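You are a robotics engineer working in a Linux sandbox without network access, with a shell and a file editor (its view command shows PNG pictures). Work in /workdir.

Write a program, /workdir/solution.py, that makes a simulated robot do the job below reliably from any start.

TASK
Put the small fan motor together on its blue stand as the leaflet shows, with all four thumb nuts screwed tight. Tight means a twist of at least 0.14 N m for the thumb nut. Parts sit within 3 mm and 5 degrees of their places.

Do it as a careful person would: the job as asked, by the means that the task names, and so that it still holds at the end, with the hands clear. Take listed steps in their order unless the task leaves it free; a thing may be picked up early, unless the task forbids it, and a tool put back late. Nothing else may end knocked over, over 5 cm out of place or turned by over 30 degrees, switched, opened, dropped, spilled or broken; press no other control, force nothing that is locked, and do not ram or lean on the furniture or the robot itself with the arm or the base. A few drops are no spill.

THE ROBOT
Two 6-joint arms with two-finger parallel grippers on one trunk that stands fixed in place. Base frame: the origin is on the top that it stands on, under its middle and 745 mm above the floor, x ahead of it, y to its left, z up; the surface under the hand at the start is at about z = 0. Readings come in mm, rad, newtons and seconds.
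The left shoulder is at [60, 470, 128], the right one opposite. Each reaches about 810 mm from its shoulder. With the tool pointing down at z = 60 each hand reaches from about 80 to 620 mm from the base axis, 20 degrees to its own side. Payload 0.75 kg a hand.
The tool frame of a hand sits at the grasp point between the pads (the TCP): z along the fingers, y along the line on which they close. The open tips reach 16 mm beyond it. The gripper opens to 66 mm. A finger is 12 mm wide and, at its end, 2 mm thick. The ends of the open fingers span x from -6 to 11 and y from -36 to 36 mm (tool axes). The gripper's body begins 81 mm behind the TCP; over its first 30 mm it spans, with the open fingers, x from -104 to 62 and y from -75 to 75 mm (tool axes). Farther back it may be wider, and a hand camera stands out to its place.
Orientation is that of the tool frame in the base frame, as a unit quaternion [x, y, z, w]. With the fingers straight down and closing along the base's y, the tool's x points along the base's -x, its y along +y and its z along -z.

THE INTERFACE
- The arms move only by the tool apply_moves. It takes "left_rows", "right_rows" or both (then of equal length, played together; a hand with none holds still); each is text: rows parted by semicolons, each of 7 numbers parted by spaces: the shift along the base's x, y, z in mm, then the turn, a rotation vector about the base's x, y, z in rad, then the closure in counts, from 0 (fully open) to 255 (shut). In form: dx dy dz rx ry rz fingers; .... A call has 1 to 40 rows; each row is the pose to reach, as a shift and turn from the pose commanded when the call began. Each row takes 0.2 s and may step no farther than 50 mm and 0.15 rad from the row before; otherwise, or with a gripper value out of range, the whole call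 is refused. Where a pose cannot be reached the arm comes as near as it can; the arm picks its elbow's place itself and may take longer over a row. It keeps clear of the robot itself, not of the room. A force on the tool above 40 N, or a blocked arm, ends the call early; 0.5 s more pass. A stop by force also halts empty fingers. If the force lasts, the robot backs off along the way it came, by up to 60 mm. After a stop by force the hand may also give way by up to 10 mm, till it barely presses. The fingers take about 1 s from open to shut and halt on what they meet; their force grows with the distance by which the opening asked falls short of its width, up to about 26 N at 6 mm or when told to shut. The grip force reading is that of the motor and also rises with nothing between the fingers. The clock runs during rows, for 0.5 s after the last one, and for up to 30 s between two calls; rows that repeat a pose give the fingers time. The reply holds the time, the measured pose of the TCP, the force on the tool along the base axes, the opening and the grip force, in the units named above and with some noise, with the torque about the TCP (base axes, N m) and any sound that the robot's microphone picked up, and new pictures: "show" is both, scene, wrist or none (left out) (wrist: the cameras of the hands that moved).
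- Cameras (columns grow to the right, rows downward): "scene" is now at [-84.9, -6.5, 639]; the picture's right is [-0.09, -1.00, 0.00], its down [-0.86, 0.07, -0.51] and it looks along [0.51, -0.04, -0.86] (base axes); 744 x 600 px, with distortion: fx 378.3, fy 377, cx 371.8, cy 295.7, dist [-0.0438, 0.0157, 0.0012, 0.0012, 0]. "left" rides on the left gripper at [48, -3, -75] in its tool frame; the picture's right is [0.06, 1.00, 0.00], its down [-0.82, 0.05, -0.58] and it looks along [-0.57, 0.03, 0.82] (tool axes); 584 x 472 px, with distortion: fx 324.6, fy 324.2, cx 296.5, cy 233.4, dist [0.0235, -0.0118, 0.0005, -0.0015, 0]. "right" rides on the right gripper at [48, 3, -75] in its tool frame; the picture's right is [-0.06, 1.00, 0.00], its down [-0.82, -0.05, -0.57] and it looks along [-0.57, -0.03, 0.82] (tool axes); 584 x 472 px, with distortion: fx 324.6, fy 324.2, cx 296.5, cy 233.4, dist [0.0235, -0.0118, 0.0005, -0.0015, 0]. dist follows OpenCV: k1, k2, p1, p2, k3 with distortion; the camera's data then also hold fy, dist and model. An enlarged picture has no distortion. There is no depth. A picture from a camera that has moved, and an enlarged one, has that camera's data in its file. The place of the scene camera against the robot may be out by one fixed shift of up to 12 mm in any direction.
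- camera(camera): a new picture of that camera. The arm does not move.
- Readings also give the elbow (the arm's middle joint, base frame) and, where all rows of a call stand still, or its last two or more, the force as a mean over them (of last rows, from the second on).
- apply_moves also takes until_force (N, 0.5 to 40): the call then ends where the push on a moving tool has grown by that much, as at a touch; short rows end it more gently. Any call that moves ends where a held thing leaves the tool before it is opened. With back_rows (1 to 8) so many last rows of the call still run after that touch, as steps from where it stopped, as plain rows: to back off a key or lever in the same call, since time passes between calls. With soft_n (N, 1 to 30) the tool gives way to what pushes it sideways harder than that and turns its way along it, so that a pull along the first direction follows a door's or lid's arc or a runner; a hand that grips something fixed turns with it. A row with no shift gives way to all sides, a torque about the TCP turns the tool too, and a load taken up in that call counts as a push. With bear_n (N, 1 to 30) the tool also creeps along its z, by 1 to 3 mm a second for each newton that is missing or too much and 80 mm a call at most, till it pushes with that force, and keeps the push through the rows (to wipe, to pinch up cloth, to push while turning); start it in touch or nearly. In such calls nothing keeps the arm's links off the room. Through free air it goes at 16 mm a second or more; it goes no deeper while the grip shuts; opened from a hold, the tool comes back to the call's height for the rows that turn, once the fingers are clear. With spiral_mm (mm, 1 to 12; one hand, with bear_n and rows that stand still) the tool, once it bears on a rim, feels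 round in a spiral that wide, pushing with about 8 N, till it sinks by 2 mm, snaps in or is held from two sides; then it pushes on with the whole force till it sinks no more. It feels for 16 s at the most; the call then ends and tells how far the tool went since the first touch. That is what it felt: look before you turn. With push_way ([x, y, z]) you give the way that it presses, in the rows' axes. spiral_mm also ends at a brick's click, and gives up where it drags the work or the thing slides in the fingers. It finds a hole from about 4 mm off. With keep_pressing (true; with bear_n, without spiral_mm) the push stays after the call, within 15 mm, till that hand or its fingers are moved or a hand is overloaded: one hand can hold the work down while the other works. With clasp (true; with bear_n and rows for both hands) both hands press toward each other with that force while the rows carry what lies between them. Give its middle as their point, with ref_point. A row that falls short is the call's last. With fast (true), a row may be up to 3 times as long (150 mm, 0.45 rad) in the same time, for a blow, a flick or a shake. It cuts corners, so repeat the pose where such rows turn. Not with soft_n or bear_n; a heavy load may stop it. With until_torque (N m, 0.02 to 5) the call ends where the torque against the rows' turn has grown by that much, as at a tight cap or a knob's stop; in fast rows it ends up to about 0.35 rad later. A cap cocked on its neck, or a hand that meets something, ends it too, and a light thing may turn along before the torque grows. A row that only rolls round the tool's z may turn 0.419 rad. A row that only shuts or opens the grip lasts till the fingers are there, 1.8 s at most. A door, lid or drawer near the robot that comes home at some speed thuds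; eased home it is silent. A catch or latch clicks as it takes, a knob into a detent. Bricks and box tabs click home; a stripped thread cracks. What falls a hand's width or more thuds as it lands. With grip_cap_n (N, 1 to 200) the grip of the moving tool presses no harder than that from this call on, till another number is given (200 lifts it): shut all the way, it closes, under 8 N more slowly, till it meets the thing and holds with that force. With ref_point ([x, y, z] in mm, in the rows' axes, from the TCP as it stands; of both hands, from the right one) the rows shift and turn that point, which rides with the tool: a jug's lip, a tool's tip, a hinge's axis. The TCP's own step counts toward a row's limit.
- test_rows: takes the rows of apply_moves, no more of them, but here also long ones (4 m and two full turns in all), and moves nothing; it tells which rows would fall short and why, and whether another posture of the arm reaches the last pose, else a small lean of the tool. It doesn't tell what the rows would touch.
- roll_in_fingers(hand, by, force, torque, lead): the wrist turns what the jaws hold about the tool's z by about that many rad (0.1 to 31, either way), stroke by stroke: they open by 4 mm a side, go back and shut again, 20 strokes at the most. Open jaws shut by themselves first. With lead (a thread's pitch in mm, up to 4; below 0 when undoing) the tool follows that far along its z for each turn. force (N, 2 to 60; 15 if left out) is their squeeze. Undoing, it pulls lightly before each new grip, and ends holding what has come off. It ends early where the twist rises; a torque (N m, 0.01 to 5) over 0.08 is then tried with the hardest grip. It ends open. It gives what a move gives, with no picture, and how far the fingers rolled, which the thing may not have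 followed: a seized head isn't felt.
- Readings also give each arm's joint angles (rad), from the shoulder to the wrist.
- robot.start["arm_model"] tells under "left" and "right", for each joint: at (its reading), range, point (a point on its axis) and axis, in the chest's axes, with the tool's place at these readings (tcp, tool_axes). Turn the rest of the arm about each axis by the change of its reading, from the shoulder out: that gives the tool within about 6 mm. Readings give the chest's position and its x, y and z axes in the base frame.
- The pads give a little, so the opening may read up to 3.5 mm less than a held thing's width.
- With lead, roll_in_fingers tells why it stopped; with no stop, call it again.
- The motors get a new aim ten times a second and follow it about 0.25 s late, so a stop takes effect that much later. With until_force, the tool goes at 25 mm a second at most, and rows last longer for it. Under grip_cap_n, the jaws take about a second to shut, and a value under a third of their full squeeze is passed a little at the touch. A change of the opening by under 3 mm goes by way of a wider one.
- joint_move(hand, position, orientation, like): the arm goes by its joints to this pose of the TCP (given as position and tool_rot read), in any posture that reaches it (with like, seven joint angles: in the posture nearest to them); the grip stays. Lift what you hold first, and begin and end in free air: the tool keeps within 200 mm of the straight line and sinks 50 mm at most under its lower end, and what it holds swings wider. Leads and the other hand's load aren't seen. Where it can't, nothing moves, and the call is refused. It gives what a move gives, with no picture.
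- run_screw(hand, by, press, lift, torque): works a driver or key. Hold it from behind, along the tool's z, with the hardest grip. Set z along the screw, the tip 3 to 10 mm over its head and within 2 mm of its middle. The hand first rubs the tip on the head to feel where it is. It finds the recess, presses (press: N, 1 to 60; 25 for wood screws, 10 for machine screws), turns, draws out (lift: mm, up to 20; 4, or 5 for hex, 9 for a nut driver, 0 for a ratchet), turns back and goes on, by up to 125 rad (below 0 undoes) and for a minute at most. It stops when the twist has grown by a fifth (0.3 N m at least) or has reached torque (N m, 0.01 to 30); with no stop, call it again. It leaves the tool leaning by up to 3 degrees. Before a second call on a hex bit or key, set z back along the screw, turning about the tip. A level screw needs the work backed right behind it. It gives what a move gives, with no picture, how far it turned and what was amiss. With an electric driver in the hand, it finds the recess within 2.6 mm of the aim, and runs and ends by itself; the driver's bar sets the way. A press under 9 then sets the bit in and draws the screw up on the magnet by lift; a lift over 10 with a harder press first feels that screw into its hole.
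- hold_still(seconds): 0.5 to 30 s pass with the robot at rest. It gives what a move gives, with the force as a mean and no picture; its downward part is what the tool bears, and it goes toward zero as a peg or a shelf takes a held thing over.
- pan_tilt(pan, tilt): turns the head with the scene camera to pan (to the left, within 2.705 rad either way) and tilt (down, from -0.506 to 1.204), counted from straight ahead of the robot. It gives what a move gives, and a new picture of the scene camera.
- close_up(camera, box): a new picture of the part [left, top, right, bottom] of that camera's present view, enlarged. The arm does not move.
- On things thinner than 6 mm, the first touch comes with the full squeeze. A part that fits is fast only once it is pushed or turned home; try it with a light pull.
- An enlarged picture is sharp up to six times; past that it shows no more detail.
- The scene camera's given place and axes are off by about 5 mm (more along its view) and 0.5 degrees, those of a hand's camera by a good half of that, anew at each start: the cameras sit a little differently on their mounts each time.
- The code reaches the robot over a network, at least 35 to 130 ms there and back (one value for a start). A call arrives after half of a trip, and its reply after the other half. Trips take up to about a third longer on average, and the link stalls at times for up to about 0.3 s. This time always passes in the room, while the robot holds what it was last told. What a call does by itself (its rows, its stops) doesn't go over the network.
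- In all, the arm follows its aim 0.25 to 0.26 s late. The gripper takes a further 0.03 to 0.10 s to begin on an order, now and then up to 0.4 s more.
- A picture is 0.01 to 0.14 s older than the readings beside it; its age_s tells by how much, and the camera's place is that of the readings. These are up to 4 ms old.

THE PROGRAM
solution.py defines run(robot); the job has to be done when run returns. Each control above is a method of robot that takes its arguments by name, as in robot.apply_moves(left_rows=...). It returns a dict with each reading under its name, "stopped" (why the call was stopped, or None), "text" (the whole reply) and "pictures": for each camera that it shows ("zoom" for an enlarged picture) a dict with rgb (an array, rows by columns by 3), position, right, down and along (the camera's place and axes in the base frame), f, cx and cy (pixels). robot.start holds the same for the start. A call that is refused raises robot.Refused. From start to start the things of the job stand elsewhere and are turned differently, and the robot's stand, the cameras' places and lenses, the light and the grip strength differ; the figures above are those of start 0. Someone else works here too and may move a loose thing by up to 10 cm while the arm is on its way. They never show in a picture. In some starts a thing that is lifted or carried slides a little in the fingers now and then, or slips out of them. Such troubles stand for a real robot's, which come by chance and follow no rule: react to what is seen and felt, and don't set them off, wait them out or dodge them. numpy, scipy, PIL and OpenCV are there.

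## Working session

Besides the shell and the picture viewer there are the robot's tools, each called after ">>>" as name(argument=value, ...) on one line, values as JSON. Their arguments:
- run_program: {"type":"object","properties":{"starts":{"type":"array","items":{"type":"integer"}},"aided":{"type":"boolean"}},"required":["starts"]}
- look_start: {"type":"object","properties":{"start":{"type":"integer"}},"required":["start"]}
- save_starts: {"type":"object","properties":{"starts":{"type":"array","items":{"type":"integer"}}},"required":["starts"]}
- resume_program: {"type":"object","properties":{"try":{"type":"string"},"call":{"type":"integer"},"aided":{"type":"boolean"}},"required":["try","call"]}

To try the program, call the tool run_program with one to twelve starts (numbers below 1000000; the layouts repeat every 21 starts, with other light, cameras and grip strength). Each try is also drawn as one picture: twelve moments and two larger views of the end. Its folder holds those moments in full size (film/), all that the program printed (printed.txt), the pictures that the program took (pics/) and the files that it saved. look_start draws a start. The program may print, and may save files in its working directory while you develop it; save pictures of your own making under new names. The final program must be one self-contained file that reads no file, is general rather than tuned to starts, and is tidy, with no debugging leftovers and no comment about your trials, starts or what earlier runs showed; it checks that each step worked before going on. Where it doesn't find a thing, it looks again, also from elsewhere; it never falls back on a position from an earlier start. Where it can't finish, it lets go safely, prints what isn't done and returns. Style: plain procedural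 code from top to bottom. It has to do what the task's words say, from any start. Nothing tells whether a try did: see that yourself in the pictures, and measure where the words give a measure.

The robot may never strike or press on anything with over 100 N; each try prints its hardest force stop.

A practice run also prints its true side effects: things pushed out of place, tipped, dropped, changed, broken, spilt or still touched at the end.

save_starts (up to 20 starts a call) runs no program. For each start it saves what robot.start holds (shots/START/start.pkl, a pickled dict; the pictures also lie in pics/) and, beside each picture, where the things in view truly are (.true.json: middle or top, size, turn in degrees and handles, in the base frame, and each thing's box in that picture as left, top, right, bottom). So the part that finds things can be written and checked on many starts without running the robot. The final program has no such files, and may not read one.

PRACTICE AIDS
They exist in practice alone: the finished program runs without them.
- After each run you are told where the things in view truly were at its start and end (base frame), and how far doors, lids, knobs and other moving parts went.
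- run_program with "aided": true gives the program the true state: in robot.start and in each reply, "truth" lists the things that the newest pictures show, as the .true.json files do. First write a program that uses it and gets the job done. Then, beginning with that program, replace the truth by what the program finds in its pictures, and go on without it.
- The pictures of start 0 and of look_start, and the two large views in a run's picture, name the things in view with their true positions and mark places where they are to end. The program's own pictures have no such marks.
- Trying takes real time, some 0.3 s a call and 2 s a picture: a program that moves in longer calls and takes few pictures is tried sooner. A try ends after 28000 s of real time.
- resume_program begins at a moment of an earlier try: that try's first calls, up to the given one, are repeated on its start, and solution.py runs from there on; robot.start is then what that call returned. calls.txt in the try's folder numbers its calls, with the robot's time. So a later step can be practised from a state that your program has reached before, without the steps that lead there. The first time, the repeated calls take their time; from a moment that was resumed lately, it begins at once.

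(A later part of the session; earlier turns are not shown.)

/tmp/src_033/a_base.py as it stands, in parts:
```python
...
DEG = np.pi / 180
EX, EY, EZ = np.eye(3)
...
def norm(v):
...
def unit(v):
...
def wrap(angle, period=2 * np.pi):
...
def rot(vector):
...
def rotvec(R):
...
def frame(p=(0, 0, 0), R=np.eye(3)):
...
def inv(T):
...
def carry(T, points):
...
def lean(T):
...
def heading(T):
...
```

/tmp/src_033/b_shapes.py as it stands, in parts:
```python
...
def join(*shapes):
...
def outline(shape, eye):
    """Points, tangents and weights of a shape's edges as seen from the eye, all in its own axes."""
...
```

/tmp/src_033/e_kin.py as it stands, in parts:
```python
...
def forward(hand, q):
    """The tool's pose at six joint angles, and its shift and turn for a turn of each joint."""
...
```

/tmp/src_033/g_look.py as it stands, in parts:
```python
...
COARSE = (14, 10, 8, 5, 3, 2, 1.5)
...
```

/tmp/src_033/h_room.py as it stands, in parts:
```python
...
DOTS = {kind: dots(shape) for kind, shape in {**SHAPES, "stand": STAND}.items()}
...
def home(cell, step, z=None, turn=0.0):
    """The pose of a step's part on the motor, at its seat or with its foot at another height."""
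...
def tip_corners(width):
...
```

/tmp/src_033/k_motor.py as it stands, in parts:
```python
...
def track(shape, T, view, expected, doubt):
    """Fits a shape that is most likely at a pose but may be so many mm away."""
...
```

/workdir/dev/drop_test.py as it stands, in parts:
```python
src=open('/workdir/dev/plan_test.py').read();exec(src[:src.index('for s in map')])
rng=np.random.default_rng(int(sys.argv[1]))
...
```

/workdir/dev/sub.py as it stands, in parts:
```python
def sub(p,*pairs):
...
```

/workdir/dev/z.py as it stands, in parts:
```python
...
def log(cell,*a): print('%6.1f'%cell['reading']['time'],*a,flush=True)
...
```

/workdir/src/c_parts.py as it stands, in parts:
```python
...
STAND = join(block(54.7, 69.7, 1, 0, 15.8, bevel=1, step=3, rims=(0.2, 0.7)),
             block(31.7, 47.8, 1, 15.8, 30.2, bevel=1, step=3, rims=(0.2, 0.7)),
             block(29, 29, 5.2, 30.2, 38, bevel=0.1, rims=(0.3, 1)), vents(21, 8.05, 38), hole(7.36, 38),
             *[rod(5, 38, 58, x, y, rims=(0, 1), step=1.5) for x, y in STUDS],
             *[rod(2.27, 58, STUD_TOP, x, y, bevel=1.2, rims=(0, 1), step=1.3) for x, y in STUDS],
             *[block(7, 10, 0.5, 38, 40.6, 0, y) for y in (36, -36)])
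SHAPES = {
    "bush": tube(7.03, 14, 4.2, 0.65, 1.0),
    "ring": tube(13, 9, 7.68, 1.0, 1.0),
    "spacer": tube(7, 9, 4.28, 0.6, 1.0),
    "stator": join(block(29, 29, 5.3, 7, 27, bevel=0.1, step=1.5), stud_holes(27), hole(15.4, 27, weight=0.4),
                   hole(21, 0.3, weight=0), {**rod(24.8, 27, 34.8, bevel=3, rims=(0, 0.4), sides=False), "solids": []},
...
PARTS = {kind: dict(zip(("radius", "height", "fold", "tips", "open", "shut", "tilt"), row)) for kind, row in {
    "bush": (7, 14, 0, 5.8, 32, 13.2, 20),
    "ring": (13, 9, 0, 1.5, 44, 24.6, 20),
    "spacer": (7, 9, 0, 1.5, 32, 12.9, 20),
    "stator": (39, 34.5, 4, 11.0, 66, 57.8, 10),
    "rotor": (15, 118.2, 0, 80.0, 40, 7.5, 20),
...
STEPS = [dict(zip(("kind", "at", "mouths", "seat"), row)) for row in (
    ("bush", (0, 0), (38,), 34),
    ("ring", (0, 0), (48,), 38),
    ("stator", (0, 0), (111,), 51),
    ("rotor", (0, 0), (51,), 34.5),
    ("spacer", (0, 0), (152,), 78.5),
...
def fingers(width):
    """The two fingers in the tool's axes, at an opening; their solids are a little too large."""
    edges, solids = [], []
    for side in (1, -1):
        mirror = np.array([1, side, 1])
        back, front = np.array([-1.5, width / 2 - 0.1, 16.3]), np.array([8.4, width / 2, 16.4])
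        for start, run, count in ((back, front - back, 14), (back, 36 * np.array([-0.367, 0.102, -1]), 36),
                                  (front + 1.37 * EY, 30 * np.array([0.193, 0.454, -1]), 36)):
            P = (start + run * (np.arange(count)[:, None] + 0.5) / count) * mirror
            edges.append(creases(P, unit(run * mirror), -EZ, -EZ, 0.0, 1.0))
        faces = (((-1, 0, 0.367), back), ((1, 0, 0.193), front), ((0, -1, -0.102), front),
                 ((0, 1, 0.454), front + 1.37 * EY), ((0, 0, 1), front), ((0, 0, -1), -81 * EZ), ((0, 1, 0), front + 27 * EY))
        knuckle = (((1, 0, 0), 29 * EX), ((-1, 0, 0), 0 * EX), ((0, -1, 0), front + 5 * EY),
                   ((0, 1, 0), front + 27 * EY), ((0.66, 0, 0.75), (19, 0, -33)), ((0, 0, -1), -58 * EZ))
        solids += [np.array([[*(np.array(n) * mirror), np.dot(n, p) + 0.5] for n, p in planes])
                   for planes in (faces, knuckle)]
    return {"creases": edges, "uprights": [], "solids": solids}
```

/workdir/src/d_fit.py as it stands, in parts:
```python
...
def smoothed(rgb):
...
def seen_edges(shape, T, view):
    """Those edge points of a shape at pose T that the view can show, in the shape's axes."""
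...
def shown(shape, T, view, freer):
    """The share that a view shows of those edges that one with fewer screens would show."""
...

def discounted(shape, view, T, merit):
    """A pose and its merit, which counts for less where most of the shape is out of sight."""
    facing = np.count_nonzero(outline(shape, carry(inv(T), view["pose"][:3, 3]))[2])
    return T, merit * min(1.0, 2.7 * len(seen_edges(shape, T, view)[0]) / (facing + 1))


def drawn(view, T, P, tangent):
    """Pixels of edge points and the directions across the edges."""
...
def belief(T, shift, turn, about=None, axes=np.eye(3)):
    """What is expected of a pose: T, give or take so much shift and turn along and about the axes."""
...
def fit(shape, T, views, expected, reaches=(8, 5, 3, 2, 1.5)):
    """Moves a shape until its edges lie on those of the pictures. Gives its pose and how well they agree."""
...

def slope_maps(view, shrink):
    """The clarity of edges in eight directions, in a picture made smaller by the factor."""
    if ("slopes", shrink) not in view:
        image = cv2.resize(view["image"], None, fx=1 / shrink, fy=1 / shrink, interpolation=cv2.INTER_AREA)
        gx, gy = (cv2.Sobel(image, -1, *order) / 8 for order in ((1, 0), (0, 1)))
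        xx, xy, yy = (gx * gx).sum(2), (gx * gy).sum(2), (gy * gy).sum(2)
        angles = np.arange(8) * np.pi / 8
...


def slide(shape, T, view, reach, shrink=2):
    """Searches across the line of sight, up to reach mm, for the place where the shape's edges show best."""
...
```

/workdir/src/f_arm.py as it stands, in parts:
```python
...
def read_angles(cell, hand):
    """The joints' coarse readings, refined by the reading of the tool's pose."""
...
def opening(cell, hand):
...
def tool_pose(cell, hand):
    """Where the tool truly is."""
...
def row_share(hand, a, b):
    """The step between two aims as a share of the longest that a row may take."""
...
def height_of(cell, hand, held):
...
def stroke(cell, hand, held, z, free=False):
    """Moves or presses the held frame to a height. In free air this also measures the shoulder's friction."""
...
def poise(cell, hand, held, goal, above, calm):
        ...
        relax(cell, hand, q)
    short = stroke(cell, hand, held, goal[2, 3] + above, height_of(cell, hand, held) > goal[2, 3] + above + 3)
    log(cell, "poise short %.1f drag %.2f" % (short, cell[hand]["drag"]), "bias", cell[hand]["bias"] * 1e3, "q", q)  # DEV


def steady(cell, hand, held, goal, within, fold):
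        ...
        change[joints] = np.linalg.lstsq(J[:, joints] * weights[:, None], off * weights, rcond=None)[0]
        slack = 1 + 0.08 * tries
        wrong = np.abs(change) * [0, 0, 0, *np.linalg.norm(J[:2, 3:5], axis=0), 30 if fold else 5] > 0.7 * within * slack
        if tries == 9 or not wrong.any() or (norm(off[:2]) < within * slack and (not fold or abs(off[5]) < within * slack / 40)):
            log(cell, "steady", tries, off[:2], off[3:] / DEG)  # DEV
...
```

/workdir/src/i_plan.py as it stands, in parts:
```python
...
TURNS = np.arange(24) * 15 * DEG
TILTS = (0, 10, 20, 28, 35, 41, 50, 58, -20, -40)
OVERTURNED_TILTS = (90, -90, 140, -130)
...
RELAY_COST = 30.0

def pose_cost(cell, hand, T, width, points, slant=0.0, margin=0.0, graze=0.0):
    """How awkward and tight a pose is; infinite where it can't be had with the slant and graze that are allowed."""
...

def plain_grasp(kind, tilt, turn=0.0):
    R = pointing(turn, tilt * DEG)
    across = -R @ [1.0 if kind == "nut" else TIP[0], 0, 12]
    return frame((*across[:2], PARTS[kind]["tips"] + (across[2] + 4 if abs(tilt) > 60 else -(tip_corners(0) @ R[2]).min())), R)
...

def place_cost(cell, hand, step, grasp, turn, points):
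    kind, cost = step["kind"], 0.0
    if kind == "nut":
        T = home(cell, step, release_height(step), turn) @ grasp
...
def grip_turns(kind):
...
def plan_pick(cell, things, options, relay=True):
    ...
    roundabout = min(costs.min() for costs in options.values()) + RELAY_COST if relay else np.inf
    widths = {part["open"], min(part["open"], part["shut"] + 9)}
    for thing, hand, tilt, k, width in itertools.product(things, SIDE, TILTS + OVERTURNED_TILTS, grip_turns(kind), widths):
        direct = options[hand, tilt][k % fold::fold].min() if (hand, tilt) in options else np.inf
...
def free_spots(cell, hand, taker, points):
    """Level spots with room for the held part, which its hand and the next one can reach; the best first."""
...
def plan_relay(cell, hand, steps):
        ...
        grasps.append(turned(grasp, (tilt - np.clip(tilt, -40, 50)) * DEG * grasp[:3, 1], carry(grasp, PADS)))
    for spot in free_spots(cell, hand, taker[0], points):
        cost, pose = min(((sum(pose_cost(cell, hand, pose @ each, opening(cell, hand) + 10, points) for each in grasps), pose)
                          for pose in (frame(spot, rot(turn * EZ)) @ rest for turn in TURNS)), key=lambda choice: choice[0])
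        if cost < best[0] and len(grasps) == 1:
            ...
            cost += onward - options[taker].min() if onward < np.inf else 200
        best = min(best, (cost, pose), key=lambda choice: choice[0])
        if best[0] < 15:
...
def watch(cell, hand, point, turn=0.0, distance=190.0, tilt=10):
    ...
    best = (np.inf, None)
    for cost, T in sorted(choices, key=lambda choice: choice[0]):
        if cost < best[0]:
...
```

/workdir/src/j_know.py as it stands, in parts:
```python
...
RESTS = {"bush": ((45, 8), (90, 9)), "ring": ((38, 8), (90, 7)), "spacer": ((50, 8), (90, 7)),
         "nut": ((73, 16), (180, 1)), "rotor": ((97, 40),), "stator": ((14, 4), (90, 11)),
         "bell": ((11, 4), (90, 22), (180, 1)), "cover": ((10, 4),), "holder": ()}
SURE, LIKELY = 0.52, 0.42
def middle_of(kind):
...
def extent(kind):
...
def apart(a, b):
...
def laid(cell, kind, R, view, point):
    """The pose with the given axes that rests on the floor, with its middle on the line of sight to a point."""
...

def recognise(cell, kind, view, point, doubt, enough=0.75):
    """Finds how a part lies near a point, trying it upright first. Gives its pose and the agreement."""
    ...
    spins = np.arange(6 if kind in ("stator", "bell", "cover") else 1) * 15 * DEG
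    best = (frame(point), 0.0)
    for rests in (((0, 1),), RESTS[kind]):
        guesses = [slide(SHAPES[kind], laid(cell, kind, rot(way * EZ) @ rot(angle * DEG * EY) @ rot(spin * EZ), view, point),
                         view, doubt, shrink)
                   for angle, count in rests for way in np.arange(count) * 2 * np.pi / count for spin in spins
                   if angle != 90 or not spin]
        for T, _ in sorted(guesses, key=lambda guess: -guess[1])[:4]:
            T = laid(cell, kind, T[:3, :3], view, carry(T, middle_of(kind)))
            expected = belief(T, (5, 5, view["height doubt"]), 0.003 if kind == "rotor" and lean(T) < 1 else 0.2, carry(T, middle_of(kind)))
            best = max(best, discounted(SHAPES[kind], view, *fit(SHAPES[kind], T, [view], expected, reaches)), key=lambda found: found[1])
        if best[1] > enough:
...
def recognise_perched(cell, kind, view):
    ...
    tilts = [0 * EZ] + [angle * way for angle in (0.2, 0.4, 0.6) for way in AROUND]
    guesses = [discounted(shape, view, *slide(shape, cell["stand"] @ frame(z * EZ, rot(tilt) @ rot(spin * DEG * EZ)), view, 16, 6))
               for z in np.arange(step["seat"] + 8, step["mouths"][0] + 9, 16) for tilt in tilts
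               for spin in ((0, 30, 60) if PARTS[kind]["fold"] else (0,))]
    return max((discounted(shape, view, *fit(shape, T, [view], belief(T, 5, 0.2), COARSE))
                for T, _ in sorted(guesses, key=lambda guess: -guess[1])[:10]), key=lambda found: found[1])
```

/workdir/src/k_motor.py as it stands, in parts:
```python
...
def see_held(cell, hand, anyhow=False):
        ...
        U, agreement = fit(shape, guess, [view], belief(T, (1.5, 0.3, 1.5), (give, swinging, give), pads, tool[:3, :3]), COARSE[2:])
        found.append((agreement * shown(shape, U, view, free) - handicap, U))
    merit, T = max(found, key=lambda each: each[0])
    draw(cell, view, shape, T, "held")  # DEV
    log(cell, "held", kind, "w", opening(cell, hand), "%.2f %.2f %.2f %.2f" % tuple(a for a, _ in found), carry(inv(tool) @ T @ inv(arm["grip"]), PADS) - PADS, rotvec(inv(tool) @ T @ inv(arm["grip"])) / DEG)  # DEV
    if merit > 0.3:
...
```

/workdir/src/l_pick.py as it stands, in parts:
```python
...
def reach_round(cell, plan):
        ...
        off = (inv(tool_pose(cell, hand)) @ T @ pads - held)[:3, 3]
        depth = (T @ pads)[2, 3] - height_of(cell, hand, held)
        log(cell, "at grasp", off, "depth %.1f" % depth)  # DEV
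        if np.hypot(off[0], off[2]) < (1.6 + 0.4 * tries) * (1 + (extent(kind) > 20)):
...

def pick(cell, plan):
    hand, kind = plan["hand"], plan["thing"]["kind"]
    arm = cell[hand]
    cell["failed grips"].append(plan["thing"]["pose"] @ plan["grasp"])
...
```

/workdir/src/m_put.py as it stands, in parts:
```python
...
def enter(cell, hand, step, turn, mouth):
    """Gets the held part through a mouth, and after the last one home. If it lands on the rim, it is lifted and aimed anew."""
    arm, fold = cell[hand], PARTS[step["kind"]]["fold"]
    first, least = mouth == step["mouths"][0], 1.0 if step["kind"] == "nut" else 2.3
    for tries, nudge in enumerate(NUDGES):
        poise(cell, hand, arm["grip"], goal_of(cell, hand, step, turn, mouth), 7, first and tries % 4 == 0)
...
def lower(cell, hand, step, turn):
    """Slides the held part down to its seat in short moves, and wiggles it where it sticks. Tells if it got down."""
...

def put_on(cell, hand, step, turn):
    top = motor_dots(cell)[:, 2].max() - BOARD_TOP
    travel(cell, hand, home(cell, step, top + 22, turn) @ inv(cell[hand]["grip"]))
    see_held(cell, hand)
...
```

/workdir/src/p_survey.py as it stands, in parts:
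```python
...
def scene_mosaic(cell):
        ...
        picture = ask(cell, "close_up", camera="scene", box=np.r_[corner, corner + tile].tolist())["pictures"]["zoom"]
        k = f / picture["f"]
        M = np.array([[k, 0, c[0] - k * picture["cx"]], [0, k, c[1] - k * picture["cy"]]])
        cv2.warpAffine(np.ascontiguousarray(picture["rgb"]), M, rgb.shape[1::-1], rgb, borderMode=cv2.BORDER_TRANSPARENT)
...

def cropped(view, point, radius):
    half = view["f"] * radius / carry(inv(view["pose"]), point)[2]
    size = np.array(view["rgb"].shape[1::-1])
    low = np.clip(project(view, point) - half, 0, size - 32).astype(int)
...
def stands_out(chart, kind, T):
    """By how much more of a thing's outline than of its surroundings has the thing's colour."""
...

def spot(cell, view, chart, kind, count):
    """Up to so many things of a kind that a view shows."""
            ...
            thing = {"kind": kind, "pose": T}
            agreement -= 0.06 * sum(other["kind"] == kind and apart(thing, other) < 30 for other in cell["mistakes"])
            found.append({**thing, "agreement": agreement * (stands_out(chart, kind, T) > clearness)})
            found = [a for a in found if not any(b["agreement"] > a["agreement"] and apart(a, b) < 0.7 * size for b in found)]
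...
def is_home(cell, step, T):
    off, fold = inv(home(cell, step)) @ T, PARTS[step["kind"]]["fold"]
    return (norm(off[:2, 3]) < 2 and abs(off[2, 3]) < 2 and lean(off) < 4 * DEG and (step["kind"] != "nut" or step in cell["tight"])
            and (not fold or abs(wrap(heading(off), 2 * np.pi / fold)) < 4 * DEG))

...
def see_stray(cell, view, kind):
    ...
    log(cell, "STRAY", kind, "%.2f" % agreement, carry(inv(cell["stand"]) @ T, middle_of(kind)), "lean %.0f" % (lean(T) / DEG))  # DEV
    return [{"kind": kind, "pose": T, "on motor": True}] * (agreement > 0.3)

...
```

```bash
cd /workdir && python3 - <<'EOF'
exec(open('dev/sub.py').read())
sub('src/d_fit.py','''def discounted(shape, view, T, merit):
    """A pose and its merit, which counts for less where most of the shape is out of sight."""
    facing = np.count_nonzero(outline(shape, carry(inv(T), view["pose"][:3, 3]))[2])
    return T, merit * min(1.0, 2.7 * len(seen_edges(shape, T, view)[0]) / (facing + 1))


''','')
sub('src/j_know.py','''def recognise(cell, kind, view, point, doubt, enough=0.75):''','''def discounted(cell, kind, view, T, merit):
    """A pose and its merit, which is less where most of the part is out of sight, and nil inside the motor."""
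    x, y, z = carry(inv(cell["stand"]) @ T, middle_of(kind)) - middle_of(kind)
    if np.hypot(x, y) < 15 and all(z < step["seat"] - 4 for step in STEPS if step["kind"] == kind):
        return T, 0.0
    facing = np.count_nonzero(outline(SHAPES[kind], carry(inv(T), view["pose"][:3, 3]))[2])
    return T, merit * min(1.0, 2.3 * len(seen_edges(SHAPES[kind], T, view)[0]) / (facing + 1))


def recognise(cell, kind, view, point, doubt, enough=0.75):''',
'''            best = max(best, discounted(SHAPES[kind], view, *fit(SHAPES[kind], T, [view], expected, reaches)), key=lambda found: found[1])''',
'''            best = max(best, discounted(cell, kind, view, *fit(SHAPES[kind], T, [view], expected, reaches)), key=lambda found: found[1])''',
'''guesses = [discounted(shape, view, *slide''','''guesses = [discounted(cell, kind, view, *slide''',
'''return max((discounted(shape, view, *fit''','''return max((discounted(cell, kind, view, *fit''')
sub('src/p_survey.py','''    return (norm(off[:2, 3]) < 2 and abs(off[2, 3]) < 2 and lean(off)''','''    return (norm(off[:2, 3]) < 2 and abs(off[2, 3]) < (3 if step["kind"] == "rotor" else 2) and lean(off)''')
EOF
python3 dev/perch_test.py; ls dev; ls shots | wc -l
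```

```text
runs/035_start0/d/0302.1_stray.pkl perched 0.74 [ -3.72   6.36 110.08] 13 1.4s | rec 0.35 98
runs/035_start0/d/0297.1_inspect.pkl perched 0.73 [  0.63   7.06 104.74] 13 1.4s | rec 0.26 95
runs/035_start14/d/0437.8_stray.pkl perched 0.75 [ -0.35   4.63 108.87] 12 1.4s | rec 0.35 97
runs/035_start14/d/0458.5_inspect.pkl perched 0.75 [  3.57   5.18 104.29] 13 1.3s | rec 0.30 96
runs/035_start4/d/0988.8_stray.pkl perched 0.35 [ 15.2    1.89 133.22] 43 4.9s | rec 0.23 2
runs/035_start2/d/0983.1_stray.pkl perched 0.20 [ -6.46  -6.29 108.73] 37 5.0s | rec 0.23 13
runs/035_start6/d/0472.4_inspect.pkl perched 0.00 [ 0.  0. 95.] 0 3.0s | rec 0.75 180
runs/035_start4/d/0489.3_inspect.pkl perched 0.09 [ 6.86  8.92 91.83] 11 3.6s | rec 0.91 29
runs/035_start4/d/0550.5_inspect.pkl perched 0.12 [ 4.17  6.8  86.52] 10 3.4s | rec 0.20 90
runs/035_start4/d/0555.5_stray.pkl perched 0.37 [-10.77  -1.86  83.2 ] 3 8.8s | rec 0.35 4
runs/035_start4/d/0574.9_inspect.pkl perched 0.26 [-9.65 14.41 84.18] 29 8.5s | rec 0.26 1
runs/035_start10/d/0457.1_inspect.pkl perched 0.29 [-15.09 -29.63  85.61] 35 0.9s | rec 0.28 96
cal.pkl
chk.py
col.pkl
dims.py
drop_test.py
fing.py
fp_test.py
k0.py
lay.py
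lib.py
m0.py
m1.py
nutlog.py
perch_test.py
plan_test.py
rec_test.py
rep.py
replay.py
short.py
sub.py
sur_test.py
t1.py
t2.py
t3.py
t4.py
t5.py
t6.py
tr.py
tw.py
x0.py
x1.py
x2.py
x3.py
x4.py
z.py
40
```

```bash
cd /workdir && python3 - <<'EOF'
exec(open('dev/sub.py').read())
sub('src/p_survey.py','''def spot(cell, view, chart, kind, count):''','''def mistrust(cell, thing):
    """How much less a find counts for where a closer look has shown nothing before."""
    return 0.06 * sum(other["kind"] == thing["kind"] and apart(thing, other) < 30 for other in cell["mistakes"])


def spot(cell, view, chart, kind, count):''',
'''            agreement -= 0.06 * sum(other["kind"] == kind and apart(thing, other) < 30 for other in cell["mistakes"])
            found.append({**thing, "agreement": agreement * (stands_out(chart, kind, T) > clearness)})''',
'''            agreement -= mistrust(cell, thing)
            found.append({**thing, "agreement": agreement * (stands_out(chart, kind, T) > clearness)})''',
'''    return [{"kind": kind, "pose": T, "on motor": True}] * (agreement > 0.3)''',
'''    thing = {"kind": kind, "pose": T, "on motor": True}
    return [thing] if agreement - mistrust(cell, thing) > 0.3 else []''')
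sub('src/f_arm.py','''    short = stroke(cell, hand, held, goal[2, 3] + above, height_of(cell, hand, held) > goal[2, 3] + above + 3)
    log(cell, "poise short %.1f drag %.2f" % (short, cell''','''    stroke(cell, hand, held, goal[2, 3] + above, height_of(cell, hand, held) > goal[2, 3] + above + 3)
    log(cell, "poise short %.1f drag %.2f" % (height_of(cell, hand, held) - goal[2, 3] - above, cell''')
EOF
cat > dev/lint.py <<'EOF'
import ast,glob,collections,builtins
s=''.join(open(f).read() for f in sorted(glob.glob('/workdir/src/[a-y]_*.py')))
s=''.join(l for l in s.splitlines(True) if '# DEV' not in l)
t=ast.parse(s)
loads=collections.Counter(n.id for n in ast.walk(t) if isinstance(n,ast.Name) and isinstance(n.ctx,ast.Load))
glob_=set()
for n in t.body:
    if isinstance(n,ast.FunctionDef):
        if n.name in glob_: print('twice',n.name)
        glob_.add(n.name)
    elif isinstance(n,(ast.Import,ast.ImportFrom)): glob_|={a.asname or a.name for a in n.names}
    else: glob_|={m.id for m in ast.walk(n) if isinstance(m,ast.Name) and isinstance(m.ctx,ast.Store) and m.id.isupper()}
print('unused globals',[g for g in glob_ if not loads[g]])
for f in t.body:
    if isinstance(f,ast.FunctionDef):
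        st={m.id for m in ast.walk(f) if isinstance(m,ast.Name) and isinstance(m.ctx,ast.Store)}|{a.arg for a in ast.walk(f) if isinstance(a,ast.arg)}|{m.name for m in ast.walk(f) if isinstance(m,ast.FunctionDef) and m is not f}|{m.name for m in ast.walk(f) if isinstance(m,ast.ExceptHandler)}
        ld={m.id for m in ast.walk(f) if isinstance(m,ast.Name) and isinstance(m.ctx,ast.Load)}
        if st-ld-{'_'}: print(f.name,'unused',st-ld-{'_'})
        if ld-st-glob_-set(dir(builtins)): print(f.name,'UNDEFINED',ld-st-glob_-set(dir(builtins)))
        if st&glob_: print(f.name,'shadows',st&glob_)
L=s.splitlines()
print(len(L),'lines; over 120:',sum(len(l)>120 for l in L),'over 130:',sum(len(l)>130 for l in L))
print('no docstring:',[f.name for f in t.body if isinstance(f,ast.FunctionDef) and not ast.get_docstring(f) and len(f.body)>2])
EOF
python3 dev/lint.py; python3 dev/short.py 035 | tail -5; python3 dev/short.py 033 | tail -5
```

```text
unused globals []
block shadows {'reach'}
fingers shadows {'run'}
nearest_edges shadows {'reach'}
fit shadows {'reach'}
slide shadows {'reach'}
backward shadows {'reach'}
pick_cost shadows {'rise'}
plan_relay shadows {'spot'}
recognise shadows {'reach'}
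reach_round unused {'depth'}
see_nut shadows {'rise'}
1987 lines; over 120: 42 over 130: 11
no docstring: ['frame', 'ask', 'look', 'plain_grasp', 'place_cost', 'pick', 'put_on', 'cropped', 'blot_motor', 'new_cell', 'run']
rt2 
rt3 r q0.7 d0.7 n10 m+1.1 sd2.3 min-2 | l q1.0 d0.6 n 9 m+0.2 sd1.6 min-2
rt4 
rt5 l q1.3 d0.6 n 7 m-0.6 sd0.7 min-1 | l q1.0 d0.7 n 8 m-0.4 sd1.4 min-3
rt6 
132 l q1.0 d0.8 n11 m-1.1 sd1.5 min-3 | r q0.7 d0.8 n11 m-1.6 sd1.8 min-5 | l q0.8 d0.7 n10 m-1.0 sd2.0 min-4 | r q0.7 d0.5 n19 m-2.5 sd2.5 min-7
133 r q0.7 d0.7 n15 m-2.5 sd1.8 min-7 | l q1.0 d0.7 n10 m-1.3 sd2.0 min-5 | l q0.7 d0.6 n13 m-2.0 sd2.1 min-6 | r q0.7 d0.8 n11 m-2.1 sd2.1 min-6
135 l q1.3 d0.7 n 7 m-0.1 sd0.7 min-1 | l q1.0 d0.7 n 7 m-0.1 sd0.8 min-2 | l q1.1 d0.6 n 7 m-0.6 sd1.2 min-2 | l q0.8 d0.7 n 7 m-0.6 sd1.1 min-2
142 l q1.4 d0.6 n 8 m+0.3 sd1.1 min-2 | l q1.0 d0.6 n 9 m+0.4 sd1.2 min-2 | l q1.2 d0.6 n10 m-1.1 sd1.7 min-4 | l q1.2 d0.7 n 7 m-0.1 sd0.8 min-1
144 l q1.0 d0.6 n 9 m-0.3 sd1.8 min-4 | r q0.7 d0.6 n 8 m-0.1 sd1.6 min-3 | l q0.8 d0.6 n10 m-1.4 sd1.5 min-4 | r q0.6 d0.6 n12 m-1.8 sd2.9 min-7
```

```bash
cd /workdir && python3 - <<'EOF'
import re,glob
for f in sorted(glob.glob('src/[a-y]_*.py'))+['dev/x4.py','dev/plan_test.py']:
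    s=open(f).read()
    s=re.sub(r'(?<![\w.])reach\(cell','posture_for(cell',s)
    s=re.sub(r'(?<![\w.])rise\(cell','go_up(cell',s)
    s=re.sub(r'(?<![\w.])spot\(cell','make_out(cell',s)
    open(f,'w').write(s)
exec(open('dev/sub.py').read())
sub('src/c_parts.py','for start, run, count in','for start, along, count in','(start + run * (','(start + along * (','unit(run * mirror)','unit(along * mirror)',
'''                                  (front + 1.37 * EY, 30''','''                                    (front + 1.37 * EY, 30''')
sub('src/l_pick.py','''        depth = (T @ pads)[2, 3] - height_of(cell, hand, held)
        log(cell, "at grasp", off, "depth %.1f" % depth)  # DEV''','''        log(cell, "at grasp", off, "depth %.1f" % ((T @ pads)[2, 3] - height_of(cell, hand, held)))  # DEV''')
EOF
grep -n "attempt(cell" src/*.py; for f in src/[a-y]_*.py; do awk -v f=$f 'length>120 && !/# DEV/ {print substr(f,5,1)":"NR":"$0}' $f; done
```

```text
src/f_arm.py:16:def attempt(cell, action, *arguments):
src/p_survey.py:289:        if lacking(cell, kind) and attempt(cell, watch, hand, point, 0.0, 240):
src/y_run.py:86:        attempt(cell, work)
src/y_run.py:88:        attempt(cell, free_hands)
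c:87:                 ((0, 1, 0.454), front + 1.37 * EY), ((0, 0, 1), front), ((0, 0, -1), -81 * EZ), ((0, 1, 0), front + 27 * EY))
f:107:    return {hand + "_rows": "; ".join("%.3f %.3f %.3f %.6f %.6f %.6f %d" % (*(T - start)[:3, 3], *rotvec(T @ inv(start)), counts)
f:116:        aims = [q for a, b in zip([arm["aim"], *aims], aims) for q in np.linspace(a, b, int(row_share(hand, a, b)) + 2)[1:]]
f:216:        arm["drag"] = np.clip(arm["drag"] * np.clip(1 + 0.4 * (q[1] - read_angles(cell, hand)[1]) / trail, 0.6, 1.3), 0.2, 1.6)
f:243:        wrong = np.abs(change) * [0, 0, 0, *np.linalg.norm(J[:2, 3:5], axis=0), 30 if fold else 5] > 0.7 * within * slack
f:244:        if tries == 9 or not wrong.any() or (norm(off[:2]) < within * slack and (not fold or abs(off[5]) < within * slack / 40)):
g:15:            "aim": read_angles(cell, hand), "aim unsure": True, "parked": False, "holds": None, "grip": frame(), "drift": frame()}
h:49:    return np.vstack([carry(cell["stand"], DOTS["stand"])] + [carry(home(cell, step), DOTS[step["kind"]]) for step in cell["fitted"]])
i:22:    return (60 / (np.clip(room, 0.5, 15) + 1) - 3.75 + 60 * max(0, 0.5 - room) + 10 * needed / DEG + 12 * max(0, 1 - q[2])
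i:29:    return frame((*across[:2], PARTS[kind]["tips"] + (across[2] + 4 if abs(tilt) > 60 else -(tip_corners(0) @ R[2]).min())), R)
i:37:    return inv(T) @ frame((x, y, max(foot + 1.5, z - min(8, 0.7 * PARTS[kind]["radius"])) - tips)) @ plain_grasp(kind, tilt, turn)
i:102:    for thing, hand, tilt, k, width in itertools.product(things, SIDE, TILTS + OVERTURNED_TILTS, grip_turns(kind), widths):
i:112:            plans.append({**plan, "grasp": grasp, "cost": cost + roundabout + RELAY_COST * (2 + abs(grasp[2, 1])), "way": "rough"})
i:120:        cost += plan["cost"] + sum(12 for U in cell["failed grips"] if norm((T - U)[:3, 3]) < 12 and norm(rotvec(T @ inv(U))) < 0.3)
i:130:    cost, step, turn = min(((place_cost(cell, hand, step, grasp, turn, points), step, turn) for step in steps for turn in turns),
i:144:    merit = room.clip(max=50) + tall.clip(max=130) / 3 - np.linalg.norm(spots - tool_pose(cell, hand)[:3, 3], axis=1) / 50
i:165:        cost, pose = min(((sum(pose_cost(cell, hand, pose @ each, opening(cell, hand) + 10, points) for each in grasps), pose)
i:166:                          for pose in (frame(spot, rot(turn * EZ)) @ rest for turn in TURNS)), key=lambda choice: choice[0])
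i:189:            best = min(best, (cost + pose_cost(cell, hand, T, FULL_OPENING, points, margin=18), T), key=lambda choice: choice[0])
j:70:        guesses = [slide(SHAPES[kind], laid(cell, kind, rot(way * EZ) @ rot(angle * DEG * EY) @ rot(spin * EZ), view, point),
j:76:            expected = belief(T, (5, 5, view["height doubt"]), 0.003 if kind == "rotor" and lean(T) < 1 else 0.2, carry(T, middle_of(kind)))
j:77:            best = max(best, discounted(cell, kind, view, *fit(SHAPES[kind], T, [view], expected, reaches)), key=lambda found: found[1])
j:89:    guesses = [discounted(cell, kind, view, *slide(shape, cell["stand"] @ frame(z * EZ, rot(tilt) @ rot(spin * DEG * EZ)), view, 16, 6))
k:75:        U, agreement = fit(shape, guess, [view], belief(T, (1.5, 0.3, 1.5), (give, swinging, give), pads, tool[:3, :3]), COARSE[2:])
l:33:    seen, agreement = track(SHAPES[kind], T, view, belief(T, doubt / 3, 0.002 if extent(kind) < 20 else 0.02, middle), doubt)
l:42:    """Brings the open fingers down on both sides of a part, in stages where the arc is slanted. Gives the part's pose."""
m:15:    """Gets the held part through a mouth, and after the last one home. If it lands on the rim, it is lifted and aimed anew."""
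m:35:        if depth > least and (depth < 4.5 if step["kind"] == "nut" else mouth != step["mouths"][-1] or lower(cell, hand, step, turn)):
n:25:                               belief(T, (0.1, 0.1, 3), 0.001), COARSE[2:]) for rise in (0, -2, 2)), key=lambda found: found[1])
n:102:    cost, hand, turn = min((place_cost(cell, hand, step, grasp, turn, points), hand, turn) for hand in SIDE for turn in TURNS)
p:19:    for corner in itertools.product(*[np.linspace(a, b - t, int((b - a) / t / 0.95) + 1) for a, b, t in zip(low, high, tile)]):
p:23:        cv2.warpAffine(np.ascontiguousarray(picture["rgb"]), M, rgb.shape[1::-1], rgb, borderMode=cv2.BORDER_TRANSPARENT)
p:33:    return {"rgb": rgb, "image": smoothed(rgb), "c": view["c"] - low, **{key: view[key] for key in ("f", "pose", "screens", "height doubt")}}
p:45:            "stand": (yellow < -0.33) & (red < -0.22), "leaflet": grey & (light > 0), "strange": np.hypot(red, yellow) > 0.14,
p:47:            "ring": yellow < -0.07, "nut": (yellow > 0.4) & (yellow > 2.2 * red), "spacer": (red > 0.35) & (yellow < 0.3 * red),
p:104:            T, agreement = recognise(cell, kind, cropped(view, point, 1.3 * extent(kind) + 2 * doubt), point, doubt, 0.65)
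p:108:            found = [a for a in found if not any(b["agreement"] > a["agreement"] and apart(a, b) < 0.7 * size for b in found)]
p:109:    found = sorted((thing for thing in found if thing["agreement"] > LIKELY), key=lambda thing: -thing["agreement"])[:count]
p:121:        guesses += [(*slide(STAND, frame(point, rot(turn * DEG * EZ)), near, 40, 5), near) for turn in range(-90, 90, 6)]
p:203:    return (norm(off[:2, 3]) < 2 and abs(off[2, 3]) < (3 if step["kind"] == "rotor" else 2) and lean(off) < 4 * DEG and (step["kind"] != "nut" or step in cell["tight"])
p:230:    points = carry(cell["stand"], 55 * EZ) + np.dstack(np.meshgrid(np.r_[-85:86], np.r_[-85:86], 0)) @ view["pose"][:3, :3].T
y:42:    things = [thing for thing in things if thing.get("on motor")] or [thing for thing in things if not thing.get("unseen")] or things
```

```bash
cd /workdir && cp -r src /tmp/src_pre_tidy && python3 - <<'EOF'
exec(open('dev/sub.py').read())
sub('src/c_parts.py','''                 ((0, 1, 0.454), front + 1.37 * EY), ((0, 0, 1), front), ((0, 0, -1), -81 * EZ), ((0, 1, 0), front + 27 * EY))''',
'''                 ((0, 1, 0.454), front + 1.37 * EY), ((0, 0, 1), front), ((0, 0, -1), -81 * EZ),
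                 ((0, 1, 0), front + 27 * EY))''')
sub('src/d_fit.py','''def slope_maps(view, shrink):''','''def merit_of(found):
    """How good a find is that is given as its pose and its merit."""
    return found[1]


def slope_maps(view, shrink):''')
sub('src/f_arm.py','''    return {hand + "_rows": "; ".join("%.3f %.3f %.3f %.6f %.6f %.6f %d" % (*(T - start)[:3, 3], *rotvec(T @ inv(start)), counts)
                                      for T in (forward(hand, q)[0] for q in aims))}''',
'''    rows = [(*(T - start)[:3, 3], *rotvec(T @ inv(start)), counts) for T in (forward(hand, q)[0] for q in aims)]
    return {hand + "_rows": "; ".join("%.3f %.3f %.3f %.6f %.6f %.6f %d" % row for row in rows)}''',
'''        aims = [q for a, b in zip([arm["aim"], *aims], aims) for q in np.linspace(a, b, int(row_share(hand, a, b)) + 2)[1:]]''',
'''        aims = [q for a, b in zip([arm["aim"], *aims], aims)
                for q in np.linspace(a, b, int(row_share(hand, a, b)) + 2)[1:]]''',
'''        arm["drag"] = np.clip(arm["drag"] * np.clip(1 + 0.4 * (q[1] - read_angles(cell, hand)[1]) / trail, 0.6, 1.3), 0.2, 1.6)''',
'''        behind = (q[1] - read_angles(cell, hand)[1]) / trail
        arm["drag"] = np.clip(arm["drag"] * np.clip(1 + 0.4 * behind, 0.6, 1.3), 0.2, 1.6)''',
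'''        slack = 1 + 0.08 * tries
        wrong = np.abs(change) * [0, 0, 0, *np.linalg.norm(J[:2, 3:5], axis=0), 30 if fold else 5] > 0.7 * within * slack
        if tries == 9 or not wrong.any() or (norm(off[:2]) < within * slack and (not fold or abs(off[5]) < within * slack / 40)):''',
'''        leeway = within * (1 + 0.08 * tries)
        wrong = np.abs(change) * [0, 0, 0, *np.linalg.norm(J[:2, 3:5], axis=0), 30 if fold else 5] > 0.7 * leeway
        if tries == 9 or not wrong.any() or (norm(off[:2]) < leeway and (not fold or abs(off[5]) < leeway / 40)):''')
sub('src/g_look.py','''            "aim": read_angles(cell, hand), "aim unsure": True, "parked": False, "holds": None, "grip": frame(), "drift": frame()}''',
'''            "aim": read_angles(cell, hand), "aim unsure": True, "parked": False,
            "holds": None, "grip": frame(), "drift": frame()}''')
sub('src/h_room.py','''    return np.vstack([carry(cell["stand"], DOTS["stand"])] + [carry(home(cell, step), DOTS[step["kind"]]) for step in cell["fitted"]])''',
'''    return np.vstack([carry(cell["stand"], DOTS["stand"])]
                     + [carry(home(cell, step), DOTS[step["kind"]]) for step in cell["fitted"]])''')
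sub('src/i_plan.py','''    return (60 / (np.clip(room, 0.5, 15) + 1) - 3.75 + 60 * max(0, 0.5 - room) + 10 * needed / DEG + 12 * max(0, 1 - q[2])
            + 60 * max(0, 0.55 - q[4]) + 3 * q[3] ** 2 + 0.4 * q[5] ** 2)''',
'''    tight = 60 / (np.clip(room, 0.5, 15) + 1) - 3.75 + 60 * max(0, 0.5 - room)
    awkward = 10 * needed / DEG + 12 * max(0, 1 - q[2]) + 60 * max(0, 0.55 - q[4]) + 3 * q[3] ** 2 + 0.4 * q[5] ** 2
    return tight + awkward''',
'''def plain_grasp(kind, tilt, turn=0.0):
''','''def plain_grasp(kind, tilt, turn=0.0):
    """The grasp across a part's axis, with the hand tilted by so many degrees."""
''',
'''    return frame((*across[:2], PARTS[kind]["tips"] + (across[2] + 4 if abs(tilt) > 60 else -(tip_corners(0) @ R[2]).min())), R)''',
'''    over_tips = across[2] + 4 if abs(tilt) > 60 else -(tip_corners(0) @ R[2]).min()
    return frame((*across[:2], PARTS[kind]["tips"] + over_tips), R)''',
'''    return inv(T) @ frame((x, y, max(foot + 1.5, z - min(8, 0.7 * PARTS[kind]["radius"])) - tips)) @ plain_grasp(kind, tilt, turn)''',
'''    z = max(foot + 1.5, z - min(8, 0.7 * PARTS[kind]["radius"]))
    return inv(T) @ frame((x, y, z - tips)) @ plain_grasp(kind, tilt, turn)''',
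'''def place_cost(cell, hand, step, grasp, turn, points):
''','''def place_cost(cell, hand, step, grasp, turn, points):
    """The cost of putting a part on at a turn. A nut needs the last joint at the start of its stroke."""
''',
'''    widths = {part["open"], min(part["open"], part["shut"] + 9)}
    for thing, hand, tilt, k, width in itertools.product(things, SIDE, TILTS + OVERTURNED_TILTS, grip_turns(kind), widths):''',
'''    tilts, widths = TILTS + OVERTURNED_TILTS, {part["open"], min(part["open"], part["shut"] + 9)}
    for thing, hand, tilt, k, width in itertools.product(things, SIDE, tilts, grip_turns(kind), widths):''',
'''            plans.append({**plan, "grasp": grasp, "cost": cost + roundabout + RELAY_COST * (2 + abs(grasp[2, 1])), "way": "rough"})''',
'''            cost += roundabout + RELAY_COST * (2 + abs(grasp[2, 1]))
            plans.append({**plan, "grasp": grasp, "cost": cost, "way": "rough"})''',
'''        cost += plan["cost"] + sum(12 for U in cell["failed grips"] if norm((T - U)[:3, 3]) < 12 and norm(rotvec(T @ inv(U))) < 0.3)''',
'''        failures = sum(norm((T - U)[:3, 3]) < 12 and norm(rotvec(T @ inv(U))) < 0.3 for U in cell["failed grips"])
        cost += plan["cost"] + 12 * failures''',
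'''    cost, step, turn = min(((place_cost(cell, hand, step, grasp, turn, points), step, turn) for step in steps for turn in turns),
                           key=lambda option: option[0])''',
'''    cost, step, turn = min(((place_cost(cell, hand, step, grasp, turn, points), step, turn)
                            for step in steps for turn in turns), key=cost_of)''',
'''    merit = room.clip(max=50) + tall.clip(max=130) / 3 - np.linalg.norm(spots - tool_pose(cell, hand)[:3, 3], axis=1) / 50''',
'''    away = np.linalg.norm(spots - tool_pose(cell, hand)[:3, 3], axis=1)
    merit = room.clip(max=50) + tall.clip(max=130) / 3 - away / 50''',
'''    for spot in free_spots(cell, hand, taker[0], points):
        cost, pose = min(((sum(pose_cost(cell, hand, pose @ each, opening(cell, hand) + 10, points) for each in grasps), pose)
                          for pose in (frame(spot, rot(turn * EZ)) @ rest for turn in TURNS)), key=lambda choice: choice[0])''',
'''    width = opening(cell, hand) + 10
    for spot in free_spots(cell, hand, taker[0], points):
        cost, pose = min(((sum(pose_cost(cell, hand, pose @ each, width, points) for each in grasps), pose)
                          for pose in (frame(spot, rot(turn * EZ)) @ rest for turn in TURNS)), key=cost_of)''',
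'''        best = min(best, (cost, pose), key=lambda choice: choice[0])''','''        best = min(best, (cost, pose), key=cost_of)''',
'''sorted(choices, key=lambda choice: choice[0])''','''sorted(choices, key=cost_of)''',
'''margin=18), T), key=lambda choice: choice[0])''','''margin=18), T), key=cost_of)''',
'''def pose_cost(cell,''','''def cost_of(choice):
    return choice[0]


def pose_cost(cell,''')
sub('src/j_know.py','''    best = (frame(point), 0.0)
    for rests in (((0, 1),), RESTS[kind]):
        guesses = [slide(SHAPES[kind], laid(cell, kind, rot(way * EZ) @ rot(angle * DEG * EY) @ rot(spin * EZ), view, point),
                         view, doubt, shrink)
                   for angle, count in rests for way in np.arange(count) * 2 * np.pi / count for spin in spins
                   if angle != 90 or not spin]
''','''    shape, best = SHAPES[kind], (frame(point), 0.0)
    for rests in (((0, 1),), RESTS[kind]):
        axes = [rot(way * EZ) @ rot(angle * DEG * EY) @ rot(spin * EZ) for angle, count in rests
                for way in np.arange(count) * 2 * np.pi / count for spin in spins if angle != 90 or not spin]
        guesses = [slide(shape, laid(cell, kind, R, view, point), view, doubt, shrink) for R in axes]
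''','''            expected = belief(T, (5, 5, view["height doubt"]), 0.003 if kind == "rotor" and lean(T) < 1 else 0.2, carry(T, middle_of(kind)))
            best = max(best, discounted(cell, kind, view, *fit(SHAPES[kind], T,''','''            give = 0.003 if kind == "rotor" and lean(T) < 1 else 0.2
            expected = belief(T, (5, 5, view["height doubt"]), give, carry(T, middle_of(kind)))
            best = max(best, discounted(cell, kind, view, *fit(shape, T,''',
'''    guesses = [discounted(cell, kind, view, *slide(shape, cell["stand"] @ frame(z * EZ, rot(tilt) @ rot(spin * DEG * EZ)), view, 16, 6))
               for z in np.arange(step["seat"] + 8, step["mouths"][0] + 9, 16) for tilt in tilts
               for spin in ((0, 30, 60) if PARTS[kind]["fold"] else (0,))]
''','''    poses = [cell["stand"] @ frame(z * EZ, rot(tilt) @ rot(spin * DEG * EZ))
             for z in np.arange(step["seat"] + 8, step["mouths"][0] + 9, 16) for tilt in tilts
             for spin in ((0, 30, 60) if PARTS[kind]["fold"] else (0,))]
    guesses = [discounted(cell, kind, view, *slide(shape, T, view, 16, 6)) for T in poses]
''')
sub('src/k_motor.py','''        U, agreement = fit(shape, guess, [view], belief(T, (1.5, 0.3, 1.5), (give, swinging, give), pads, tool[:3, :3]), COARSE[2:])''',
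'''        expected = belief(T, (1.5, 0.3, 1.5), (give, swinging, give), pads, tool[:3, :3])
        U, agreement = fit(shape, guess, [view], expected, COARSE[2:])''',
'''found.append((agreement * shown(shape, U, view, free) - handicap, U))
    merit, T = max(found, key=lambda each: each[0])''','''found.append((U, agreement * shown(shape, U, view, free) - handicap))
    T, merit = max(found, key=merit_of)''','tuple(a for a, _ in found)','tuple(a for _, a in found)')
sub('src/l_pick.py','''    seen, agreement = track(SHAPES[kind], T, view, belief(T, doubt / 3, 0.002 if extent(kind) < 20 else 0.02, middle), doubt)''',
'''    expected = belief(T, doubt / 3, 0.002 if extent(kind) < 20 else 0.02, middle)
    seen, agreement = track(SHAPES[kind], T, view, expected, doubt)''',
'''"""Brings the open fingers down on both sides of a part, in stages where the arc is slanted. Gives the part's pose."""''',
'''"""Brings the open fingers down round a part, in stages where the arc is slanted. Gives the part's pose."""''',
'''def pick(cell, plan):
''','''def pick(cell, plan):
    """Grips a part and lifts it. The grip is noted as failed until the part is up."""
''')
sub('src/m_put.py','''"""Gets the held part through a mouth, and after the last one home. If it lands on the rim, it is lifted and aimed anew."""''',
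'''"""Gets the held part through a mouth, and after the last one home. If it lands on the rim, it is aimed anew."""''',
'''    first, least = mouth == step["mouths"][0], 1.0 if step["kind"] == "nut" else 2.3
''','''    first, last = mouth == step["mouths"][0], mouth == step["mouths"][-1]
''',
'''        if depth > least and (depth < 4.5 if step["kind"] == "nut" else mouth != step["mouths"][-1] or lower(cell, hand, step, turn)):''',
'''        if depth > least and (depth < 4.5 if threaded else not last or lower(cell, hand, step, turn)):''',
'''    arm, fold = cell[hand], PARTS[step["kind"]]["fold"]
''','''    arm, fold, threaded = cell[hand], PARTS[step["kind"]]["fold"], step["kind"] == "nut"
    least = 1.0 if threaded else 2.3
''','''def put_on(cell, hand, step, turn):
''','''def put_on(cell, hand, step, turn):
    """Carries the held part to the motor, fits it and lets go."""
''')
sub('src/n_nut.py','''    cost, hand, turn = min((place_cost(cell, hand, step, grasp, turn, points), hand, turn) for hand in SIDE for turn in TURNS)''',
'''    cost, hand, turn = min((place_cost(cell, hand, step, grasp, turn, points), hand, turn)
                           for hand in SIDE for turn in TURNS)''')
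sub('src/p_survey.py','''    for corner in itertools.product(*[np.linspace(a, b - t, int((b - a) / t / 0.95) + 1) for a, b, t in zip(low, high, tile)]):''',
'''    columns, rows = (np.linspace(a, b - t, int((b - a) / t / 0.95) + 1) for a, b, t in zip(low, high, tile))
    for corner in itertools.product(columns, rows):''',
'''        k = f / picture["f"]
''','''        k, pixels = f / picture["f"], np.ascontiguousarray(picture["rgb"])
''','''cv2.warpAffine(np.ascontiguousarray(picture["rgb"]), M''','''cv2.warpAffine(pixels, M''',
'''def cropped(view, point, radius):
''','''def cropped(view, point, radius):
    """The piece of a view that shows what lies within a radius of a point."""
''',
'''    return {"rgb": rgb, "image": smoothed(rgb), "c": view["c"] - low, **{key: view[key] for key in ("f", "pose", "screens", "height doubt")}}''',
'''    return {"rgb": rgb, "image": smoothed(rgb), "c": view["c"] - low,
            **{key: view[key] for key in ("f", "pose", "screens", "height doubt")}}''',
'''            "stand": (yellow < -0.33) & (red < -0.22), "leaflet": grey & (light > 0), "strange": np.hypot(red, yellow) > 0.14,
            "stator": copper, "bush": copper, "cover": grey & (light < -0.35), "bell": grey, "rotor": yellow < -0.12,
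            "ring": yellow < -0.07, "nut": (yellow > 0.4) & (yellow > 2.2 * red), "spacer": (red > 0.35) & (yellow < 0.3 * red),
            "holder": (red > 0.07) & (red < 0.3) & (yellow < 2 * red)}''',
'''             "stand": (yellow < -0.33) & (red < -0.22), "leaflet": grey & (light > 0), "stator": copper, "bush": copper,
             "cover": grey & (light < -0.35), "bell": grey, "rotor": yellow < -0.12, "ring": yellow < -0.07,
             "nut": (yellow > 0.4) & (yellow > 2.2 * red), "spacer": (red > 0.35) & (yellow < 0.3 * red),
             "holder": (red > 0.07) & (red < 0.3) & (yellow < 2 * red), "strange": np.hypot(red, yellow) > 0.14}''',
'''            T, agreement = recognise(cell, kind, cropped(view, point, 1.3 * extent(kind) + 2 * doubt), point, doubt, 0.65)''',
'''            near = cropped(view, point, 1.3 * extent(kind) + 2 * doubt)
            T, agreement = recognise(cell, kind, near, point, doubt, 0.65)''',
'''            found = [a for a in found if not any(b["agreement"] > a["agreement"] and apart(a, b) < 0.7 * size for b in found)]
    found = sorted((thing for thing in found if thing["agreement"] > LIKELY), key=lambda thing: -thing["agreement"])[:count]
''','''            found = [a for a in found
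                     if not any(b["agreement"] > a["agreement"] and apart(a, b) < 0.7 * size for b in found)]
    found.sort(key=lambda thing: -thing["agreement"])
    found = [thing for thing in found if thing["agreement"] > LIKELY][:count]
''','''        guesses += [(*slide(STAND, frame(point, rot(turn * DEG * EZ)), near, 40, 5), near) for turn in range(-90, 90, 6)]''',
'''        guesses += [(*slide(STAND, frame(point, rot(turn * DEG * EZ)), near, 40, 5), near)
                    for turn in range(-90, 90, 6)]''',
'''    off, fold = inv(home(cell, step)) @ T, PARTS[step["kind"]]["fold"]
    return (norm(off[:2, 3]) < 2 and abs(off[2, 3]) < (3 if step["kind"] == "rotor" else 2) and lean(off) < 4 * DEG and (step["kind"] != "nut" or step in cell["tight"])
            and (not fold or abs(wrap(heading(off), 2 * np.pi / fold)) < 4 * DEG))''',
'''    """Tells whether a part sits at its place, and a nut is tight too."""
    kind, off, fold = step["kind"], inv(home(cell, step)) @ T, PARTS[step["kind"]]["fold"]
    seated = norm(off[:2, 3]) < 2 and abs(off[2, 3]) < (3 if kind == "rotor" else 2)
    square = lean(off) < 4 * DEG and (not fold or abs(wrap(heading(off), 2 * np.pi / fold)) < 4 * DEG)
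    return seated and square and (kind != "nut" or step in cell["tight"])''',
'''    points = carry(cell["stand"], 55 * EZ) + np.dstack(np.meshgrid(np.r_[-85:86], np.r_[-85:86], 0)) @ view["pose"][:3, :3].T''',
'''    grid = np.dstack(np.meshgrid(np.r_[-85:86], np.r_[-85:86], 0))
    points = carry(cell["stand"], 55 * EZ) + grid @ view["pose"][:3, :3].T''')
sub('src/y_run.py','''    things = [thing for thing in things if thing.get("on motor")] or [thing for thing in things if not thing.get("unseen")] or things''',
'''    things = ([thing for thing in things if thing.get("on motor")]
              or [thing for thing in things if not thing.get("unseen")] or things)''')
import re,glob
for f in sorted(glob.glob('src/[a-y]_*.py')):
    s=open(f).read()
    s=re.sub(r'key=lambda (found|guess|each): \1\[1\]','key=merit_of',s)
    s=re.sub(r'key=lambda guess: -guess\[1\]','key=merit_of, reverse=True',s)
    open(f,'w').write(s)
EOF
python3 dev/lint.py; grep -n "lambda" src/*.py | cut -c1-170; for f in src/[a-y]_*.py; do awk -v f=$f 'length>120 && !/# DEV/ {print substr(f,5,1)":"NR":"$0}' $f; done; grep -n -B1 "^ *key=merit_of" src/*.py
```

```text
unused globals ['run']
2027 lines; over 120: 0 over 130: 0
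no docstring: ['frame', 'ask', 'rows_for', 'look', 'blot_motor', 'new_cell', 'run']
src/h_room.py:114:    _, room, *legs = max(ways, key=lambda way: way[0])
src/i_plan.py:124:    for plan in sorted(plans, key=lambda plan: plan["cost"]):
src/i_plan.py:170:    taker = min(options, key=lambda option: options[option].min() + 4 * (option[0] != hand))
src/l_pick.py:76:        side = max((sign * grip[:3, k] for sign in (1, -1) for k in (0, 1)), key=lambda way: way[1])
src/p_survey.py:114:    found.sort(key=lambda thing: -thing["agreement"])
src/y_run.py:60:    cell["loose"].sort(key=lambda other: other is thing)
src/g_look.py-62-    T, agreement = max((fit(STAND, guess, [view], belief(S, 20, 0.2), COARSE) for guess in guesses),
src/g_look.py:63:                       key=merit_of)
--
src/p_survey.py-130-                        for T, _, near in sorted(guesses, key=merit_of, reverse=True)[:3]),
src/p_survey.py:131:                       key=merit_of, default=(None, 0))
--
src/p_survey.py-202-        T = max((slide(shape, S @ frame(R=rot(turn * DEG * EZ)), wide, 120) for turn in range(-100, 101, 5)),
src/p_survey.py:203:                key=merit_of)[0]
```

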